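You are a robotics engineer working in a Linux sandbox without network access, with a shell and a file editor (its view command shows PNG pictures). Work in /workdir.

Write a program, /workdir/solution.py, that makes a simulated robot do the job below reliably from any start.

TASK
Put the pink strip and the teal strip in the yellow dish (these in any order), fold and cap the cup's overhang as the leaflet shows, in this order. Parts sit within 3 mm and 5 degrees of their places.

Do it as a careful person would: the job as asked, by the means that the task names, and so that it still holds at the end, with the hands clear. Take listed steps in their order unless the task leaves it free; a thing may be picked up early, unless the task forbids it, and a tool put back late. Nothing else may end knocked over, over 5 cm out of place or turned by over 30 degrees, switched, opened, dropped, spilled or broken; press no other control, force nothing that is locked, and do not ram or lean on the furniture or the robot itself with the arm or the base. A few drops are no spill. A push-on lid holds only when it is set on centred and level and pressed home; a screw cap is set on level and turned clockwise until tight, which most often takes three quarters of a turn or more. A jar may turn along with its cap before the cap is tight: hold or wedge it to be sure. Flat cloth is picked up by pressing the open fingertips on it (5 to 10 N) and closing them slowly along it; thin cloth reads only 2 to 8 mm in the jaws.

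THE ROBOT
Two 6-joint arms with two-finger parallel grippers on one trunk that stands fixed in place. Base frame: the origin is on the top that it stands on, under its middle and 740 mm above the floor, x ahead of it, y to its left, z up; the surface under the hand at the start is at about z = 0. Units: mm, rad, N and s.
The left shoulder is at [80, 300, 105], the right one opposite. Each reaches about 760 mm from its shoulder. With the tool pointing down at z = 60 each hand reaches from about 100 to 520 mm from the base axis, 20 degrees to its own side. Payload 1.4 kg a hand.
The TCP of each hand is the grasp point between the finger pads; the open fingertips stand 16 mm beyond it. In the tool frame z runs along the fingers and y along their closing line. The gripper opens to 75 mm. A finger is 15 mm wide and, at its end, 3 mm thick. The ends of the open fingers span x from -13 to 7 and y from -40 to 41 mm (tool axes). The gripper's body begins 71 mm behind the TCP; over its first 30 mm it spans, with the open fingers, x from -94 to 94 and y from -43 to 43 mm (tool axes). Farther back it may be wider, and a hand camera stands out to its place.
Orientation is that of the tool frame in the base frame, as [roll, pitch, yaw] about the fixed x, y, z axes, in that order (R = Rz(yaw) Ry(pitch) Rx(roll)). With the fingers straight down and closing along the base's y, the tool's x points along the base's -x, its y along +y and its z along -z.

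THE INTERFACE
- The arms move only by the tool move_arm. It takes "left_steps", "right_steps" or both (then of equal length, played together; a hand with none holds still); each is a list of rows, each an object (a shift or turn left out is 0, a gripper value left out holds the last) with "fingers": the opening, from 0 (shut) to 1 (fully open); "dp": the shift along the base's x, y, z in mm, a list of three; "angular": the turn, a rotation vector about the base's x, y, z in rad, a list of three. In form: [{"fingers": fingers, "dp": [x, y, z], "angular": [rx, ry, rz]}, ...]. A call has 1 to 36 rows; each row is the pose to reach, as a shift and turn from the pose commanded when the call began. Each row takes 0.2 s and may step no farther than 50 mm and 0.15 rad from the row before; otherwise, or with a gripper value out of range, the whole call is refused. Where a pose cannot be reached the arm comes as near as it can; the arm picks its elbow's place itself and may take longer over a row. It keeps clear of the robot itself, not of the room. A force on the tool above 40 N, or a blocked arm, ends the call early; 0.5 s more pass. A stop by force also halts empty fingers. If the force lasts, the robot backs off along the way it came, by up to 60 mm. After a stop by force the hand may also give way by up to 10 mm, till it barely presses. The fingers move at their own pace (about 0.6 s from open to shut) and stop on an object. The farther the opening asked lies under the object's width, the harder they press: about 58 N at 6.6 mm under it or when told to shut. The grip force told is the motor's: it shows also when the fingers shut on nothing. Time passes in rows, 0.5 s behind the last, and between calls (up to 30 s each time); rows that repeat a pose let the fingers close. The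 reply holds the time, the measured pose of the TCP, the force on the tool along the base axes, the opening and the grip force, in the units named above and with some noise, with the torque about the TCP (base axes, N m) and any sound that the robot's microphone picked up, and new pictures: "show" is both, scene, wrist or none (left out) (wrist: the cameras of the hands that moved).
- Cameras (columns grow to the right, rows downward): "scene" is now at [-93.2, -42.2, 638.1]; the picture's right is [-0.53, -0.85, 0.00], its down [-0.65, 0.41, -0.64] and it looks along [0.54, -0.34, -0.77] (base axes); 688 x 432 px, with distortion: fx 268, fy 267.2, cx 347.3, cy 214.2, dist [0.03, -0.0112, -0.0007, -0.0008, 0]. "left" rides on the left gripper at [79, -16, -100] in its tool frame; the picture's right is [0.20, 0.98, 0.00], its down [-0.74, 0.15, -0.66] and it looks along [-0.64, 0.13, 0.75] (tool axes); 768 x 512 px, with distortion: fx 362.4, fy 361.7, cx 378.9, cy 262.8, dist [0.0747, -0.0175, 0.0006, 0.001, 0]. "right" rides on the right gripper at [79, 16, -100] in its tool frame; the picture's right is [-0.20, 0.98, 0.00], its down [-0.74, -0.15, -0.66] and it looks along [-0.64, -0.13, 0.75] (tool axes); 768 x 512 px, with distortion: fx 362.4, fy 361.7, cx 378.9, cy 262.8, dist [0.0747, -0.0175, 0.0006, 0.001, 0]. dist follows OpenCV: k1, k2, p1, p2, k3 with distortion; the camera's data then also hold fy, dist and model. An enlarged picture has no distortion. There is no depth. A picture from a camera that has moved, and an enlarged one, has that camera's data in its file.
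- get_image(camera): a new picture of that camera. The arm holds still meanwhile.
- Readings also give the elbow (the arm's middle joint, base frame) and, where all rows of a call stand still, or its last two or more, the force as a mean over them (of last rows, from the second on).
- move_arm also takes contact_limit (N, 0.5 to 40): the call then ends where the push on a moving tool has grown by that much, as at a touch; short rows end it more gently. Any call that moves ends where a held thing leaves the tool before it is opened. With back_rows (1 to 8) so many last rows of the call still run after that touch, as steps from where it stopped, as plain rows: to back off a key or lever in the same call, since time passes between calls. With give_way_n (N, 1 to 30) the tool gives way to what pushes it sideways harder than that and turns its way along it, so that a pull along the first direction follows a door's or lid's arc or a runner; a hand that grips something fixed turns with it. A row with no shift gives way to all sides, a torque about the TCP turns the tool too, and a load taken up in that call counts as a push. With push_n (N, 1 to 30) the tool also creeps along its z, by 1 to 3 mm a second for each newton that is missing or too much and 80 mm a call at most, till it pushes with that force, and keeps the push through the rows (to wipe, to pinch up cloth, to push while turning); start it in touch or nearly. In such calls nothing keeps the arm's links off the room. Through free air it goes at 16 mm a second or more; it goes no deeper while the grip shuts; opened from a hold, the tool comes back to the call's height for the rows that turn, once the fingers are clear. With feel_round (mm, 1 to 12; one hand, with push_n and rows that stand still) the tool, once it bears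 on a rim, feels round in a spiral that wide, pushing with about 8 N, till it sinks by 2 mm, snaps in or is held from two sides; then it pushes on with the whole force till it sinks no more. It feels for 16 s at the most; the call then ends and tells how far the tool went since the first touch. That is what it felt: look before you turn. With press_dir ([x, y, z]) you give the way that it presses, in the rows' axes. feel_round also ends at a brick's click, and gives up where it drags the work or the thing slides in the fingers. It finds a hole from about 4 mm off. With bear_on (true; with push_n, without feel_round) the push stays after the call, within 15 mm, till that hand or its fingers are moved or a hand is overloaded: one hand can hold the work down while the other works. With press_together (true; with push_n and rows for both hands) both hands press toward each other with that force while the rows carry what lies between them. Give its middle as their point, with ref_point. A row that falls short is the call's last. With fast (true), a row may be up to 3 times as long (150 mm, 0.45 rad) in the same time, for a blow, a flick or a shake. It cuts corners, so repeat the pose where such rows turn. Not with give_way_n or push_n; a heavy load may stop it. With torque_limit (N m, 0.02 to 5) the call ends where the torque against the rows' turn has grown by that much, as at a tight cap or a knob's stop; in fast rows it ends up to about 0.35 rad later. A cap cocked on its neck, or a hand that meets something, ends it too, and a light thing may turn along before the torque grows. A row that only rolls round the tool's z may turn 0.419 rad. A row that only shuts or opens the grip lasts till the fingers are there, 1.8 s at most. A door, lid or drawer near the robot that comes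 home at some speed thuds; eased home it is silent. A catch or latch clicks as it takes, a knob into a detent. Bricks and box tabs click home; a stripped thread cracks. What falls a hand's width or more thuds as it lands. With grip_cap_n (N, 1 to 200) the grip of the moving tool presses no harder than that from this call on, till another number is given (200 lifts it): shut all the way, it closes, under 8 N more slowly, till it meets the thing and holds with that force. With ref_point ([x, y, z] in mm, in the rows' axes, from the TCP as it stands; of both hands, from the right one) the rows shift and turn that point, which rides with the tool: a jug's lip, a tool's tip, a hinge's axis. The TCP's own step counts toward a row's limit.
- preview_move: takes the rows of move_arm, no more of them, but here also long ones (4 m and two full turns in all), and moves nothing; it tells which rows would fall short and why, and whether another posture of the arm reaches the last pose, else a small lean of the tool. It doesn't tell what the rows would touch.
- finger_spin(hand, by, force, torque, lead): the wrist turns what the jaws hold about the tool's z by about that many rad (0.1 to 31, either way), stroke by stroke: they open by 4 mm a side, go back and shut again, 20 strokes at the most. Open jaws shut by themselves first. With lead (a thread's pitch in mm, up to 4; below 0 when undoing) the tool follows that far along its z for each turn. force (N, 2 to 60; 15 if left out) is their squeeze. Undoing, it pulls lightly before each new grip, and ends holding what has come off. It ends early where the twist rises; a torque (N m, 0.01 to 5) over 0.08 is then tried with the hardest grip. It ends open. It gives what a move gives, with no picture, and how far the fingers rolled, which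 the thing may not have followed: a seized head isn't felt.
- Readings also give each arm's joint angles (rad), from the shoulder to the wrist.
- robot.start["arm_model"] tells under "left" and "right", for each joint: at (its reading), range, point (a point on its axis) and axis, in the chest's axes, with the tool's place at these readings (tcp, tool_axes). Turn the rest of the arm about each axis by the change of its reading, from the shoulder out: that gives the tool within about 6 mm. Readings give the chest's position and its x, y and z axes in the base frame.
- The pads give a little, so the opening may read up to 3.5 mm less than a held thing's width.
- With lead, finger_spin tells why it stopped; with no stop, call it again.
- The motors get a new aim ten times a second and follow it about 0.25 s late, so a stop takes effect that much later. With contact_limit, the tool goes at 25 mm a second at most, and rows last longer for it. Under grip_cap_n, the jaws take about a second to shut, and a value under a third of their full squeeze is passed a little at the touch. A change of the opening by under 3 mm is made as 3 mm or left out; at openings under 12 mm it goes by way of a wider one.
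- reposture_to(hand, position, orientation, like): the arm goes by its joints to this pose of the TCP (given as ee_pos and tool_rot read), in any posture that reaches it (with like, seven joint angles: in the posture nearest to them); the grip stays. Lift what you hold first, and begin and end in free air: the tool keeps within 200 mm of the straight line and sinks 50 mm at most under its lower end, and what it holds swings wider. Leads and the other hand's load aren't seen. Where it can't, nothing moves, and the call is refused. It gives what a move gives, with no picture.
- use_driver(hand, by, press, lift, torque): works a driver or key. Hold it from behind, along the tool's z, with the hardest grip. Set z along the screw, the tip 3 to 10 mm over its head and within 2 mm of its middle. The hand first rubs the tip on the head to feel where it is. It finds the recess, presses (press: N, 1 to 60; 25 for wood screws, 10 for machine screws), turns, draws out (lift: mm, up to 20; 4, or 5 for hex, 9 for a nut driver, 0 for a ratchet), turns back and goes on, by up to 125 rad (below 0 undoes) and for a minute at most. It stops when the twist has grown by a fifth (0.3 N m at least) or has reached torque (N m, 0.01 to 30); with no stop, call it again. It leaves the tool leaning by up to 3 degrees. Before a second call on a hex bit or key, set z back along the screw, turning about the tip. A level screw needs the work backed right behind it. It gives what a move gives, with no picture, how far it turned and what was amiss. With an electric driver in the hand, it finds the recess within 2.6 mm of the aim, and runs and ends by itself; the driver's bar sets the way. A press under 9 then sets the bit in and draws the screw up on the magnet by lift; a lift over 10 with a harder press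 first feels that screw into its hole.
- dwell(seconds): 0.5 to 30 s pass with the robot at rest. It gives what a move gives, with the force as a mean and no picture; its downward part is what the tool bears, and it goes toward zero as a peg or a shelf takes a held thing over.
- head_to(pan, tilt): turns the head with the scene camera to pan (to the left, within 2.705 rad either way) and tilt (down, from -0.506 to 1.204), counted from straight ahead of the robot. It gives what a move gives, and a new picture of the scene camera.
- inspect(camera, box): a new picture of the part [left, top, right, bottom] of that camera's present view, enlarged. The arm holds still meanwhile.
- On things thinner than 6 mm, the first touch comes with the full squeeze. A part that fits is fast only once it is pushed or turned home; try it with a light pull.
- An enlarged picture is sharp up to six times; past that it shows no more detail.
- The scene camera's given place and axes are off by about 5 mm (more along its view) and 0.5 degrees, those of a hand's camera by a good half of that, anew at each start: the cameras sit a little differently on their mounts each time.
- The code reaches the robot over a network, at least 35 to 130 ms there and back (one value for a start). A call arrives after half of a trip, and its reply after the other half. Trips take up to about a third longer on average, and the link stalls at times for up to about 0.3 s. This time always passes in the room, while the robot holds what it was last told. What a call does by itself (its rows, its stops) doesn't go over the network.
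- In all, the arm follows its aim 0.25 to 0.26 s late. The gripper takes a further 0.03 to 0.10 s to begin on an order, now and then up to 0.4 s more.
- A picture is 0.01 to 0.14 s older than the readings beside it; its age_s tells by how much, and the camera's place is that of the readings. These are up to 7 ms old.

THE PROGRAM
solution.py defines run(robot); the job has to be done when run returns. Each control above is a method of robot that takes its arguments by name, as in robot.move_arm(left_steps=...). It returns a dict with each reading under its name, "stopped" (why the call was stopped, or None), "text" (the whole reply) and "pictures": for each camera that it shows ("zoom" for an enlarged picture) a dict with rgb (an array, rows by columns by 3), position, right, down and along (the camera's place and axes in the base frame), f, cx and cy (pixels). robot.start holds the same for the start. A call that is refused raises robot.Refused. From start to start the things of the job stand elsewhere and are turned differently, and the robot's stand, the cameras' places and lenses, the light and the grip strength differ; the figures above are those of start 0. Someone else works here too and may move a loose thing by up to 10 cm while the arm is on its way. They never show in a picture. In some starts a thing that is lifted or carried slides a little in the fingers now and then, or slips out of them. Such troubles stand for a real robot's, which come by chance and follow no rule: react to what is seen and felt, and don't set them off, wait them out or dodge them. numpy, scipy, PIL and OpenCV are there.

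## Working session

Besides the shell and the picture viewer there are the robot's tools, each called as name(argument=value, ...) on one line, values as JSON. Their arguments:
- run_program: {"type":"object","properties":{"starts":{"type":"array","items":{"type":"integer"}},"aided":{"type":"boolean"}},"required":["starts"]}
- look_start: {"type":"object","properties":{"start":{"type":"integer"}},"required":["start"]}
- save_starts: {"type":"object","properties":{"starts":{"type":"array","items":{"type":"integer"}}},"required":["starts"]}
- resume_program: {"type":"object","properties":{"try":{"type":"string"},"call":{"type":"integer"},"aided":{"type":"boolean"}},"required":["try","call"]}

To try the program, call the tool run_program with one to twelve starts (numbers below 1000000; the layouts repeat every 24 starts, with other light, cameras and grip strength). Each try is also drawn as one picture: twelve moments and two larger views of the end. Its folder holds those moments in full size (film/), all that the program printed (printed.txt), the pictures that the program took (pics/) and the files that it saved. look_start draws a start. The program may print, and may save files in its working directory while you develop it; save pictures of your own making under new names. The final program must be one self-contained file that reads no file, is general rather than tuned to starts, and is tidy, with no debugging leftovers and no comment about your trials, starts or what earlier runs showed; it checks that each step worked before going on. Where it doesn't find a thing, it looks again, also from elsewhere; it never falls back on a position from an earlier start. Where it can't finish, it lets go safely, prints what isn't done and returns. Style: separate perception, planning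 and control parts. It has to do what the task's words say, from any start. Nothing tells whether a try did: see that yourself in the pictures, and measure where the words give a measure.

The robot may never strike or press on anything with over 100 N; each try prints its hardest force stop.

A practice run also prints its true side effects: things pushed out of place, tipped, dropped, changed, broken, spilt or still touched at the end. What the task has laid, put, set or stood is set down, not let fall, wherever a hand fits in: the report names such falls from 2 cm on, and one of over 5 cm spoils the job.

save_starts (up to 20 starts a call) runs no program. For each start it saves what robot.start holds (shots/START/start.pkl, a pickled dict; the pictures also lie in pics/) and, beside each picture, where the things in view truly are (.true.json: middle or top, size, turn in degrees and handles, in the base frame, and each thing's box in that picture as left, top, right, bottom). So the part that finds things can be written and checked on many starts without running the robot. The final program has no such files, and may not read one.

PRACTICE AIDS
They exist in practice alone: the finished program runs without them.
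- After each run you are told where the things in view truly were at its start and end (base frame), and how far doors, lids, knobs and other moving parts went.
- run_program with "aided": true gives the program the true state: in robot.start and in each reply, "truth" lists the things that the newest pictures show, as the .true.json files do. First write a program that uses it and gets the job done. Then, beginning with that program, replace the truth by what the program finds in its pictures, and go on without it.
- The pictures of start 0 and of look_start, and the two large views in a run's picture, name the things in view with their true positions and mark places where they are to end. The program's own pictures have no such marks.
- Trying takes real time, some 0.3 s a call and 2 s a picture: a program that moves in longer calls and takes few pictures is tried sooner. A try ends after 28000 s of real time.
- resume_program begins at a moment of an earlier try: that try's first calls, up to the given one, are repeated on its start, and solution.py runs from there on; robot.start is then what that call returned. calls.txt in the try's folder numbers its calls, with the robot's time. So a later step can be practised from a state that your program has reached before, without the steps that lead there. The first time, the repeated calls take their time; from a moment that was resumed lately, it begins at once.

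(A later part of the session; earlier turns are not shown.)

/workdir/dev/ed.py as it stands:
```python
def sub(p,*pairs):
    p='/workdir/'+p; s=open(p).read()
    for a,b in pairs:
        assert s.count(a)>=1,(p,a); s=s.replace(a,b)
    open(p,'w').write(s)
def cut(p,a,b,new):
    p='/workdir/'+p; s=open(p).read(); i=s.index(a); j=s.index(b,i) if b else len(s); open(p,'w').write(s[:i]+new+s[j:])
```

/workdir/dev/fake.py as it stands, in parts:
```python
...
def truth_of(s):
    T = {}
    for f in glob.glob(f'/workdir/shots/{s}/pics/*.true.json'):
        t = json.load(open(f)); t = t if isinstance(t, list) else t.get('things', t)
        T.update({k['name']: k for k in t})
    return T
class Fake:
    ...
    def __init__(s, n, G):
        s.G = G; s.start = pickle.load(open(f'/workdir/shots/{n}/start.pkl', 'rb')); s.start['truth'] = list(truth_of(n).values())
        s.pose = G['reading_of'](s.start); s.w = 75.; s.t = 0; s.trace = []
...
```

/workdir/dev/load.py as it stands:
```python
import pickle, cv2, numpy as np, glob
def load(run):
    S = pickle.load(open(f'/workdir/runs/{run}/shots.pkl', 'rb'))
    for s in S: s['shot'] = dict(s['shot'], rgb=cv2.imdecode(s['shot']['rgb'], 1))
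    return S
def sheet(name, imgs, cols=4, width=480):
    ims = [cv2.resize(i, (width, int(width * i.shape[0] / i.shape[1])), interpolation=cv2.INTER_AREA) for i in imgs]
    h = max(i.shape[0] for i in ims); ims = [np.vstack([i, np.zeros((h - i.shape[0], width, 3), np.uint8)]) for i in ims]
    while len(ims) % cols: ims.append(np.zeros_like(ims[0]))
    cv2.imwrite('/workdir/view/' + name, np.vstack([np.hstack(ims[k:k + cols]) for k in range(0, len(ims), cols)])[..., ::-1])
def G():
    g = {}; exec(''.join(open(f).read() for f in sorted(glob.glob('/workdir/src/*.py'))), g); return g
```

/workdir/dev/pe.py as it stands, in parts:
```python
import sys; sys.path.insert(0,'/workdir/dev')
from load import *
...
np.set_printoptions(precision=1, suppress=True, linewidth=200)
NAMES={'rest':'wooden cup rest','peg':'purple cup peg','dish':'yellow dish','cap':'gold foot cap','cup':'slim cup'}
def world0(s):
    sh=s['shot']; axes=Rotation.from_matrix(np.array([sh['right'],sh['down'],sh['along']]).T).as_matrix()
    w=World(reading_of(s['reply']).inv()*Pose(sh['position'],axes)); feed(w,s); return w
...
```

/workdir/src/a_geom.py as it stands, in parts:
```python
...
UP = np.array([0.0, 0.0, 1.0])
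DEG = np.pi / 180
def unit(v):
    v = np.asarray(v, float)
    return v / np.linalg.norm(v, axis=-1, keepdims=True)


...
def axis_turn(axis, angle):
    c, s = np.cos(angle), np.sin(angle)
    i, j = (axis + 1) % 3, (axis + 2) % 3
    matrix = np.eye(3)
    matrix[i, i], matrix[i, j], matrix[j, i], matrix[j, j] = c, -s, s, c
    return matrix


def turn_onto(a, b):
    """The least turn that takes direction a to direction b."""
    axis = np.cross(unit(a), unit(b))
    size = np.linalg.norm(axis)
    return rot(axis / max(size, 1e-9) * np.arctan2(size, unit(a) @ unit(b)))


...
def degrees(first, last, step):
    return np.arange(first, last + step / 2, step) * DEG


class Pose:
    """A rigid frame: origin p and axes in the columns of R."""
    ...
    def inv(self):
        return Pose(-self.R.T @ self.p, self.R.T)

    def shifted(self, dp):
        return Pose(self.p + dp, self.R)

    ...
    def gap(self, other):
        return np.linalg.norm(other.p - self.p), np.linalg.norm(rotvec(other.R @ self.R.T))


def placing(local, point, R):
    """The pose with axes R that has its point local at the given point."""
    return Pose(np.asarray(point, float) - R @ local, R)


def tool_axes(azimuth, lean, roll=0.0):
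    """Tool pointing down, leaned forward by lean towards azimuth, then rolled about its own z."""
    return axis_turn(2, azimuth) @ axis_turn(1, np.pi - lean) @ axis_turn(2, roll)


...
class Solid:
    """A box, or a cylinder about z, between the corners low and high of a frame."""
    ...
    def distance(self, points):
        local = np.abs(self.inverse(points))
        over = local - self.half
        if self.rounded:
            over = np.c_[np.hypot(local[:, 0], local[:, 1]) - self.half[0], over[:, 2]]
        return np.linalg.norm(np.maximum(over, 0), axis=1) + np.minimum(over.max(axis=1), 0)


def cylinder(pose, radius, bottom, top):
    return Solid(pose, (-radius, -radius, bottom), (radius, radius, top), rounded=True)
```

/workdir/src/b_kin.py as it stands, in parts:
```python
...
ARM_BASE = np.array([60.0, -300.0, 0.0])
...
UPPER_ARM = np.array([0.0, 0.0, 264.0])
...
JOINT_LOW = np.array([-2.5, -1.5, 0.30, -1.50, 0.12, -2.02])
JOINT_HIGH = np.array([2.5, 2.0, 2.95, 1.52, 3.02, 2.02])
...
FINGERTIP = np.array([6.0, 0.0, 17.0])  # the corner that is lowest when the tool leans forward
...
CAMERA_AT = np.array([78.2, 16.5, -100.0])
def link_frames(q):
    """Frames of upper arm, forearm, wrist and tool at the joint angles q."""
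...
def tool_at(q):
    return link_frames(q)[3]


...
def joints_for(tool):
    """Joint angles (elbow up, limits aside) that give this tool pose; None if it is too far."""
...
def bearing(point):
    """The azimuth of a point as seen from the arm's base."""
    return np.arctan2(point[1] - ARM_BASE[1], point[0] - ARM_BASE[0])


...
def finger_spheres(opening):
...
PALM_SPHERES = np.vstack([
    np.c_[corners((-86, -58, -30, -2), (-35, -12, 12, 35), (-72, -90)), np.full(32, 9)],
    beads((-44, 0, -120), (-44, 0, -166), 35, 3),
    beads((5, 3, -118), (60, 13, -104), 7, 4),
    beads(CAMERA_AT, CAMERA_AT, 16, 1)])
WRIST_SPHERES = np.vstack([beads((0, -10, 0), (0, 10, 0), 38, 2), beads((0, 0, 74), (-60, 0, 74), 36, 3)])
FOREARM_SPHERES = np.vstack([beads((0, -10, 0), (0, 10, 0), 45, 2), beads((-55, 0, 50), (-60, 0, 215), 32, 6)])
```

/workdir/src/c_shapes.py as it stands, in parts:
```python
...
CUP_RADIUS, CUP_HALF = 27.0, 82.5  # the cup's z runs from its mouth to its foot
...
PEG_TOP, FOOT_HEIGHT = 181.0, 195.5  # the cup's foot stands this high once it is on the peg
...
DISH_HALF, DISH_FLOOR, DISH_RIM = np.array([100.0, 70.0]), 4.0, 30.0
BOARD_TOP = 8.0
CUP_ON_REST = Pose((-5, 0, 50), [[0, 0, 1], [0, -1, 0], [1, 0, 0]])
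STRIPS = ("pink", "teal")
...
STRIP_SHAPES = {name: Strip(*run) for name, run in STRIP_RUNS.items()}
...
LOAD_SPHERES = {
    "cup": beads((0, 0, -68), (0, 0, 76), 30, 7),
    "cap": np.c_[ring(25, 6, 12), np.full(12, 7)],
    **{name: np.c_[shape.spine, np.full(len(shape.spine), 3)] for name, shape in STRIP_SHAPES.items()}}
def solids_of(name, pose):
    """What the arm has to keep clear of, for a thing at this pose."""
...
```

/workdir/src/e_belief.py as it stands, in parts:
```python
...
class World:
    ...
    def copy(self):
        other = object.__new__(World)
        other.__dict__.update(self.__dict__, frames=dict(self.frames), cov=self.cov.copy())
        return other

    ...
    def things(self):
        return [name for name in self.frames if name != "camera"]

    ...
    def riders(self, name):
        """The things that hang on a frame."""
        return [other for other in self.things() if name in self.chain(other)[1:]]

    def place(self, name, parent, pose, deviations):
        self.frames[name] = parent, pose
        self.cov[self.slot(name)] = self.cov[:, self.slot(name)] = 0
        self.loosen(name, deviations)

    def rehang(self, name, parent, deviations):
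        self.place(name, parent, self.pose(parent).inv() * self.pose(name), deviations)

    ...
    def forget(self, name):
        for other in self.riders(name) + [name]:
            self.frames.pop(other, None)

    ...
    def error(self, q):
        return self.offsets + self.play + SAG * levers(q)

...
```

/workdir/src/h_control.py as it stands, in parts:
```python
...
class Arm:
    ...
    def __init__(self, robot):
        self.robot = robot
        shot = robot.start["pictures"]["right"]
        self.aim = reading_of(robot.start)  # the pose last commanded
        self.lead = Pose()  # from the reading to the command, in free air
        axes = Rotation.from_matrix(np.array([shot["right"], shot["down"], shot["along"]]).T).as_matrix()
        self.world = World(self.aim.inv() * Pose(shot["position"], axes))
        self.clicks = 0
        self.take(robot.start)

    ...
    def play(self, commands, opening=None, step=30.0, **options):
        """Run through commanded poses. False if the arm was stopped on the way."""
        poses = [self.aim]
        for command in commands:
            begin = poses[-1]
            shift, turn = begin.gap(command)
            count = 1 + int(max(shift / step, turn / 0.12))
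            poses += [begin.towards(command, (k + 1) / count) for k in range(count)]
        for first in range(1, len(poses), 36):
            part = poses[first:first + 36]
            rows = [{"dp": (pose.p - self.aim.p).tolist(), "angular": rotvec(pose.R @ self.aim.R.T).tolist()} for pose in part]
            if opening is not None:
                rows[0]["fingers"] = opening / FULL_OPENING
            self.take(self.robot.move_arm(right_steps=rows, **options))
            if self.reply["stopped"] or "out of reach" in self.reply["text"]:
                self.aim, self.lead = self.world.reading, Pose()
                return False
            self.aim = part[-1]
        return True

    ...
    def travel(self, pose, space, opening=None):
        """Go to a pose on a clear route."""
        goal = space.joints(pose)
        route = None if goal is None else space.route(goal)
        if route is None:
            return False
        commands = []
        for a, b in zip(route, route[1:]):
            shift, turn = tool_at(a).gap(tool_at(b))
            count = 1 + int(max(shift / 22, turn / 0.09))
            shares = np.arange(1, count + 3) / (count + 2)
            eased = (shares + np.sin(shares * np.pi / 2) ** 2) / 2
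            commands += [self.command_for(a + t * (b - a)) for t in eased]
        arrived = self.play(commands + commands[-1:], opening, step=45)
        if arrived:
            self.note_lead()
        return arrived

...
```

```bash
cd /workdir; cat > src/g_plan.py <<'EOF'


# ================================================================ planning: reach, clearance, routes

SIGHT = unit([-0.42, -0.07, 0.9])  # in the tool frame, from the camera to the free part of its picture
HEIGHTS = {"peg": 195.0, "rest": 105.0, "dish": 45.0}
FREE = 1000.0  # an allowance for what the fingers are meant to touch


def strain(q):
    """Grows as joints come near their stops, and as the elbow straightens."""
    slack = np.minimum(q - JOINT_LOW, JOINT_HIGH - q) / [0.2, 0.2, 0.4, 0.15, 0.2, 0.25]
    return (np.maximum(1 - slack, 0) ** 2).sum()


class Space:
    """Where the arm can go, for one belief about the world and one opening of the fingers."""

    def __init__(self, world, opening):
        self.world = world
        self.fingers = finger_spheres(opening)
        held, tool = world.riders("tool"), world.pose("tool").inv()
        for name in held:
            spheres = LOAD_SPHERES[name]
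            self.fingers = np.vstack([self.fingers, np.c_[(tool * world.pose(name))(spheres[:, :3]), spheres[:, 3]]])
        poses = {name: world.pose(name) for name in world.things() if name not in held}
        self.solids = [(name, solid) for name, pose in poses.items() for solid in solids_of(name, pose)]
        self.solids += [("table", Solid(Pose(), (-2000, -2000, -500), (2000, 2000, 0))),
                        ("trunk", cylinder(Pose(), 90, 0, 800))]
        if "dish" in poses:
            self.solids.append(("board", cylinder(Pose(poses["dish"].p * [1, 1, 0]), 205, 0, BOARD_TOP)))
        # The arm keeps to its own side of the table, and above all that it has not found yet.
        left = max([pose.p[1] + 60 for pose in poses.values()] + [-10])
        self.solids.append(("left", Solid(Pose((0, left, 0), axis_turn(0, -0.3)), (-2000, 0, -500), (2000, 900, 2000))))
        unseen = max([height for name, height in HEIGHTS.items() if name not in poses] + [0])
        if unseen:
            self.solids.append(("unseen", Solid(Pose(), (140, -2000, 0), (2000, 2000, unseen))))

    def joints(self, tool):
        """The joint angles for this tool pose, or None where the motors cannot take them."""
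        q = joints_for(tool)
        if q is not None:
            motors = q - self.world.error(q)
            if np.all(motors >= JOINT_LOW) and np.all(motors <= JOINT_HIGH):
                return q
        return None

    def clearance(self, q, allow=()):
        """The least gap round the arm. For the fingers and their load, allow adds to the gaps to some things."""
        upper, fore, wrist, tool = link_frames(q)
        groups = ((fore, FOREARM_SPHERES), (wrist, WRIST_SPHERES), (tool, PALM_SPHERES), (tool, self.fingers))
        points = np.vstack([frame(spheres[:, :3]) for frame, spheres in groups])
        radii = np.concatenate([spheres[:, 3] for _, spheres in groups])
        hand, fingers = len(FOREARM_SPHERES) + len(WRIST_SPHERES), len(points) - len(self.fingers)
        own = (cylinder(Pose(ARM_BASE), 55, 0, 145), cylinder(upper, 42, 0, UPPER_ARM[2]))
        least = [(solid.distance(points[hand:]) - radii[hand:]).min() for solid in own]
        for name, solid in self.solids:
            gaps = solid.distance(points) - radii
            gaps[fingers:] += dict(allow).get(name, 0)
            least.append(gaps.min())
        return min(least)

    def feasible(self, options, margin, allow=()):
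        """Of options (cost, tool poses, anything else), those that are in reach and clear, the cheapest first."""
        reached = []
        for option in options:
            joints = list(itertools.takewhile(lambda q: q is not None, map(self.joints, option[1])))
            if len(joints) == len(option[1]):
                cost = option[0] + max(strain(q - self.world.error(q)) for q in joints)
                reached.append((cost + 0.05 * np.linalg.norm(joints[0] - self.world.joints()), joints, option))
        for _, joints, option in sorted(reached, key=lambda entry: entry[0]):
            if all(self.clearance(q, allow) > margin for q in joints):
                yield option

    def route(self, goal, margin=22.0):
        """Joint angles that lead from here to the goal with clearance; None if no way is found."""
        start = self.world.joints()
        ends = [(tool_at(q).p, self.clearance(q) - 1) for q in (start, goal)]

        def free(a, b):
            shift, turn = tool_at(a).gap(tool_at(b))
            count = 2 + int(shift / 15 + turn / 0.1)
            for t in (np.arange(1, count + 1) * 0.618) % 1:
                q = a + t * (b - a)
                needed = min([margin] + [gap + 0.25 * np.linalg.norm(tool_at(q).p - p) for p, gap in ends])
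                if self.clearance(q) < needed:
                    return False
            return True

        if free(start, goal):
            return [start, goal]
        random, routes = np.random.default_rng(0), []
        for scale in np.linspace(0.1, 0.8, 1500):
            shares = np.sort(random.random(random.integers(1, 3)))
            detour = scale * (random.normal(size=6) * [0.5, 0.5, 0.5, 0.8, 0.5, 0.5] + [0, -0.6, 0, 0, 0, 0])
            vias = [start + share * (goal - start) + detour for share in shares]
            if all(self.joints(tool_at(q)) is not None for q in vias):
                routes.append([start, *vias, goal])
        weights = np.array([2, 2, 1.5, 1, 1, 0.5])
        routes.sort(key=lambda route: np.linalg.norm(np.diff(route, axis=0) * weights, axis=1).sum())
        return next((route for route in routes if all(free(a, b) for a, b in zip(route, route[1:]))), None)

    def viewpoints(self, target, distance):
        """Tool poses from which the camera looks down on a point, the best first."""
        here, options = self.world.joints(), []
        for turn, lean, roll in itertools.product(degrees(-60, 60, 30), degrees(-15, 60, 15), degrees(-100, 100, 25)):
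            axes = tool_axes(bearing(target) + turn, lean, roll)
            slant = np.arccos(-(axes @ SIGHT)[2])
            for share in (1, 0.8, 1.25) if slant < 65 * DEG else ():
                pose = placing(CAMERA_AT + share * distance * SIGHT, target, axes)
                options.append((slant + 2 * abs(share - 1) + 0.1 * abs(roll - here[5]), [pose]))
        for _, (pose,) in self.feasible(options, 25):
            line = np.linspace(pose(CAMERA_AT), target, 24)[:-6]
            if all(solid.distance(line).min() > 20 for name, solid in self.solids if name in ("peg", "cup")):
                yield pose


# ================================================================ planning: grasps and placements

STRIP_OPENING = 22.0


def backed(pose, distance):
    """A tool pose drawn back along its fingers."""
    return pose * Pose((0, 0, -distance))


def strip_places(world, hold):
    """Options to lay a strip, held at the pose hold in the tool frame, low into the dish."""
    dish, spine = world.pose("dish"), hold[1](STRIP_SHAPES[hold[0]].spine)
    along, centre = unit(spine[-1] - spine[2]), spine[2:].mean(axis=0)
    level = turn_onto(along, (1, 0, 0))
    for yaw, pitch, roll in itertools.product(degrees(0, 345, 15), degrees(-7, 7, 7), degrees(0, 345, 15)):
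        axes = axis_turn(2, yaw) @ axis_turn(1, pitch) @ axis_turn(0, roll) @ level
        points = (spine - centre) @ axes.T
        low, high = 14 - DISH_HALF - points[:, :2].min(axis=0), DISH_HALF - 14 - points[:, :2].max(axis=0)
        if axes[2, 2] < -0.45 and np.all(low <= high):
            height = DISH_FLOOR + 6 - min(points[:, 2].min(), ((FINGERTIP - centre) @ axes.T)[2])
            for x, y in ((0.5, 0.5), (0.15, 0.25), (0.15, 0.75), (0.85, 0.25), (0.85, 0.75)) if height < DISH_FLOOR + 17 else ():
                local = placing(centre, [*(low + [x, y] * (high - low)), height], axes)
                tool = dish * local
                yield height / 40 + abs(x - 0.5) + 3 / (3 + (high - low).min()), [tool.shifted(45 * UP), tool], local


def strip_holds(space, name):
    """Grasps of a strip's tail, in the strip's frame, that lie square on its faces."""
    strip, options = space.world.pose(name), []
    for flip, swing, tip in itertools.product((0, np.pi), degrees(-70, 70, 5), degrees(-4, 4, 4)):
        grasp = placing(np.array([-1.0, 0, 9]), (0, 0, 11.5), axis_turn(0, tip) @ axis_turn(1, np.pi + swing) @ axis_turn(2, flip))
        tool = strip * grasp
        options.append((0.5 * swing ** 2 + 8 * abs(tip), [backed(tool, 35), tool, tool.shifted(30 * UP)], grasp))
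    return (grasp for _, _, grasp in space.feasible(options, 8, {name: FREE, "cup": 6}))


def cup_over_peg(world, hold, turn, height):
    """The tool's pose when the cup, held at the pose hold, stands in line with the peg, its mouth at this height."""
    peg = world.pose("peg").p
    facing = hold.R.T @ UP
    spin = bearing(peg) + turn - np.arctan2(facing[1], facing[0])
    return Pose(peg + (height + CUP_HALF) * UP, axis_turn(2, spin)) * hold.inv()


def cup_places(world, hold):
    heights = (PEG_TOP + 25, PEG_TOP - 50, FOOT_HEIGHT - 2 * CUP_HALF - 8)
    return [(abs(turn), [cup_over_peg(world, hold, turn, height) for height in heights], turn) for turn in degrees(-40, 40, 10)]


def cup_holds(space):
    """Grasps round the cup, in its frame, with which it can also be set on the peg."""
    cup, options = space.world.pose("cup"), []
    top = cup.R.T @ UP
    for lean, round_, z in itertools.product(degrees(0, 25, 5), degrees(-20, 20, 5), (22, 28, 16)):
        axes = axis_turn(2, np.arctan2(top[1], top[0]) + round_) @ axis_turn(1, -np.pi / 2 - lean) @ axis_turn(2, np.pi)
        grasp = Pose((0, 0, z), axes)
        tool = cup * grasp
        options.append((abs(lean - 15 * DEG) + 2 * abs(round_) + abs(z - 22) / 50, [backed(tool, 55), tool], grasp))
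    for _, _, grasp in space.feasible(options, 8, {"cup": FREE, "rest": 5}):
        if any(space.feasible(cup_places(space.world, grasp.inv()), 8)):
            yield grasp
EOF
python3 - <<'EOF'
import sys; sys.path.insert(0,'dev')
from ed import *
H='src/h_control.py'
sub(H,('''            count = 1 + int(max(shift / step, turn / 0.12))
''','''            ends = [joints_for(pose) for pose in (begin, command)]
            swing = 0 if any(q is None for q in ends) else np.abs(ends[1] - ends[0]).max()
            count = 1 + int(max(shift / step, turn / 0.12, swing / 0.13))
'''),('count = 1 + int(max(shift / 22, turn / 0.09))','count = 1 + int(max(shift / 22, turn / 0.09, np.abs(b - a).max() / 0.08))'))
EOF
cat > dev/layouts.py <<'EOF'
import sys; sys.path.insert(0,'/workdir/dev')
from pe import *
import json,time
def truth_of(s):
    T = {}
    for f in glob.glob(f'/workdir/shots/{s}/pics/*.true.json'):
        t = json.load(open(f)); t = t if isinstance(t, list) else t.get('things', t)
        T.update({k['name']: k for k in t})
    if s==7: T['yellow dish']=dict(centre=[730,-130,23],yaw=-10)
    if s==12: T['yellow dish']=dict(centre=[680,-125,23],yaw=-5)
    return T
def layout(n):
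    T=truth_of(n); st=pickle.load(open(f'/workdir/shots/{n}/start.pkl','rb')); w=world0(dict(shot=st['pictures']['right'],reply=st))
    flat=lambda n,z: Pose([*T[NAMES[n]]['centre'][:2],z],axis_turn(2,T[NAMES[n]]['yaw']*DEG)); t=np.zeros(6)
    w.place('rest',None,flat('rest',0),t); w.place('cup','rest',CUP_ON_REST,t)
    for s in STRIPS: w.place(s,'cup',STRIP_SHAPES[s].on_cup,t)
    w.place('peg',None,flat('peg',0),t); w.place('dish',None,flat('dish',8),t); w.place('cap',None,flat('cap',8),t)
    return w
def put(w,pose):
    q=joints_for(pose); m=q-w.error(q); w.motors=m; w.reading=tool_at(m)
def I(v): return np.round(v).astype(int)
EOF
python3 - <<'EOF'
import sys; sys.path.insert(0,'dev')
from layouts import *
for n in range(24):
    w=layout(n); t=time.time(); o='%d'%n
    for s in STRIPS:
        gs=list(itertools.islice(strip_holds(Space(w,STRIP_OPENING),s),12)); o+=' | %s %d'%(s,len(gs))
        for k,gr in enumerate(gs):
            w2=w.copy(); put(w2,w.pose(s)*gr); w2.rehang(s,'tool',np.zeros(6))
            p=next(Space(w2,10).feasible(strip_places(w2,(s,gr.inv())),6,{'board':FREE,'table':FREE}),None)
            if p: o+=' k%d q%s place c%.1f %s'%(k,I(w2.joints()/DEG)[3:],p[0],I(joints_for(p[1][1])/DEG)[2:]); break
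        w.forget(s)
    gs=list(itertools.islice(cup_holds(Space(w,75)),5)); o+=' | cup %d'%len(gs)
    if gs: o+=' %s'%I(joints_for(w.pose('cup')*gs[0])/DEG)[3:]
    print(o,'%.0fs'%(time.time()-t))
EOF
```

```text
0 | pink 12 k0 q[ 68 101  -8] place c0.4 [ 45  28  86 -16] | teal 12 k8 q[ 71  67 -50] place c0.9 [ 49  42 133  60] | cup 5 [68 82 31] 2s
1 | pink 12 k0 q[ 70 100 -12] place c0.3 [ 58  47  69 -58] | teal 12 k0 q[ 71  68 -57] place c0.3 [ 67  36 114  55] | cup 5 [68 83 25] 1s
2 | pink 12 k0 q[ 63  96 -29] place c0.3 [ 53  45  76 -45] | teal 12 k0 q[ 72  64 -63] place c0.5 [ 49  57 128  93] | cup 5 [67 86 23] 1s
3 | pink 12 k0 q[ 69  96 -29] place c0.9 [ 51  22  80 -31] | teal 12 k8 q[71 71 95] place c0.5 [39 25 72 -1] | cup 5 [65 87 18] 2s
4 | pink 12 k0 q[ 63  94 -37] place c0.6 [ 46  23  85 -26] | teal 12 | cup 5 [67 87 19] 2s
5 | pink 12 k0 q[ 60  95 -34] place c0.7 [ 45  29  78 -25] | teal 12 k4 q[ 71  70 102] place c0.5 [47 20 75  1] | cup 5 [64 88 23] 1s
6 | pink 12 k0 q[ 67 101  -4] place c0.4 [ 63  20  82 -20] | teal 12 k0 q[ 71  72 -45] place c0.6 [ 50  38 131  51] | cup 5 [67 81 36] 1s
7 | pink 12 k0 q[ 61  95 -33] place c0.9 [ 50  21  84 -27] | teal 12 k4 q[ 71  71 101] place c0.5 [ 45  27  61 -11] | cup 5 [68 86 22] 1s
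8 | pink 12 | teal 1 | cup 5 [64 90  5] 2s
9 | pink 12 k0 q[ 65  99 -13] place c0.9 [ 44  30  65 -46] | teal 12 | cup 5 [68 83 29] 2s
10 | pink 4 k0 q[69 97 -1] place c0.3 [ 58  41  72 -40] | teal 12 k0 q[ 73  75 -43] place c0.3 [ 55  51 121  74] | cup 5 [66 81 37] 1s
11 | pink 12 | teal 8 | cup 5 [68 88 10] 3s
12 | pink 12 k0 q[ 65  99 -18] place c0.4 [ 68  17  91 -11] | teal 12 k0 q[ 72  68 -56] place c0.9 [ 56  49 140  70] | cup 5 [66 85 28] 1s
13 | pink 12 k0 q[ 62  99 -16] place c0.4 [ 50  25  88 -15] | teal 12 k6 q[ 78  75 -50] place c0.9 [ 43  49 134  60] | cup 5 [66 85 32] 1s
14 | pink 12 k0 q[ 70 101  -1] place c0.9 [ 47  24  80 -30] | teal 12 | cup 5 [67 82 33] 2s
15 | pink 12 k0 q[ 68 101   5] place c0.9 [ 54  23  70 -38] | teal 12 | cup 5 [66 80 42] 3s
16 | pink 12 k0 q[ 65  96 -26] place c0.4 [57 22 95 -9] | teal 12 k2 q[ 74  75 105] place c0.5 [59 24 67 -9] | cup 5 [66 86 22] 1s
17 | pink 12 k0 q[ 69 102  12] place c0.5 [ 56  32  68 -26] | teal 12 k0 q[ 70  74 -33] place c0.5 [ 49  51 123  83] | cup 5 [64 79 48] 1s
18 | pink 12 k0 q[ 67  97 -22] place c0.3 [ 57  25 108   4] | teal 12 k0 q[ 72  68 -61] place c0.3 [ 62  33 105  41] | cup 5 [65 86 23] 1s
19 | pink 12 k0 q[ 61  95 -33] place c0.7 [ 48  30  70 -33] | teal 12 k2 q[ 76  75 106] place c0.5 [43 30 72 -3] | cup 5 [68 86 22] 1s
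20 | pink 12 | teal 6 | cup 5 [64 89  8] 3s
21 | pink 12 | teal 12 | cup 5 [66 80 44] 4s
22 | pink 12 k0 q[ 68 101  -5] place c0.7 [ 47  32  68 -34] | teal 12 | cup 5 [67 82 32] 2s
23 | pink 12 k0 q[ 65  95 -30] place c0.9 [ 39  27  81 -30] | teal 12 | cup 5 [66 87 20] 2s
```

```bash
cd /workdir && wc -l src/*.py dev/*.py && cat build.sh
```

```text
  121 src/a_geom.py
   99 src/b_kin.py
   83 src/c_shapes.py
  101 src/d_vision.py
  164 src/e_belief.py
  286 src/f_find.py
  179 src/g_plan.py
  104 src/h_control.py
   19 dev/armfit.py
   48 dev/armfit2.py
   36 dev/bundle0.py
    7 dev/ed.py
   67 dev/explib.py
   26 dev/fake.py
   29 dev/fingerfit.py
   34 dev/hooks.py
   21 dev/layouts.py
   12 dev/load.py
   96 dev/p0.py
   19 dev/pe.py
   23 dev/replay.py
   76 dev/shapefit.py
   14 dev/shapeview.py
   12 dev/sheet.py
   15 dev/v0.py
 1691 total
#!/bin/bash
# usage: build.sh [exp/x.py]   (no argument: the final program)
cd /workdir
if [ -z "$1" ]; then cat src/*.py > solution.py; else cat src/*.py dev/hooks.py $1 > solution.py; fi
python3 -m py_compile solution.py
```

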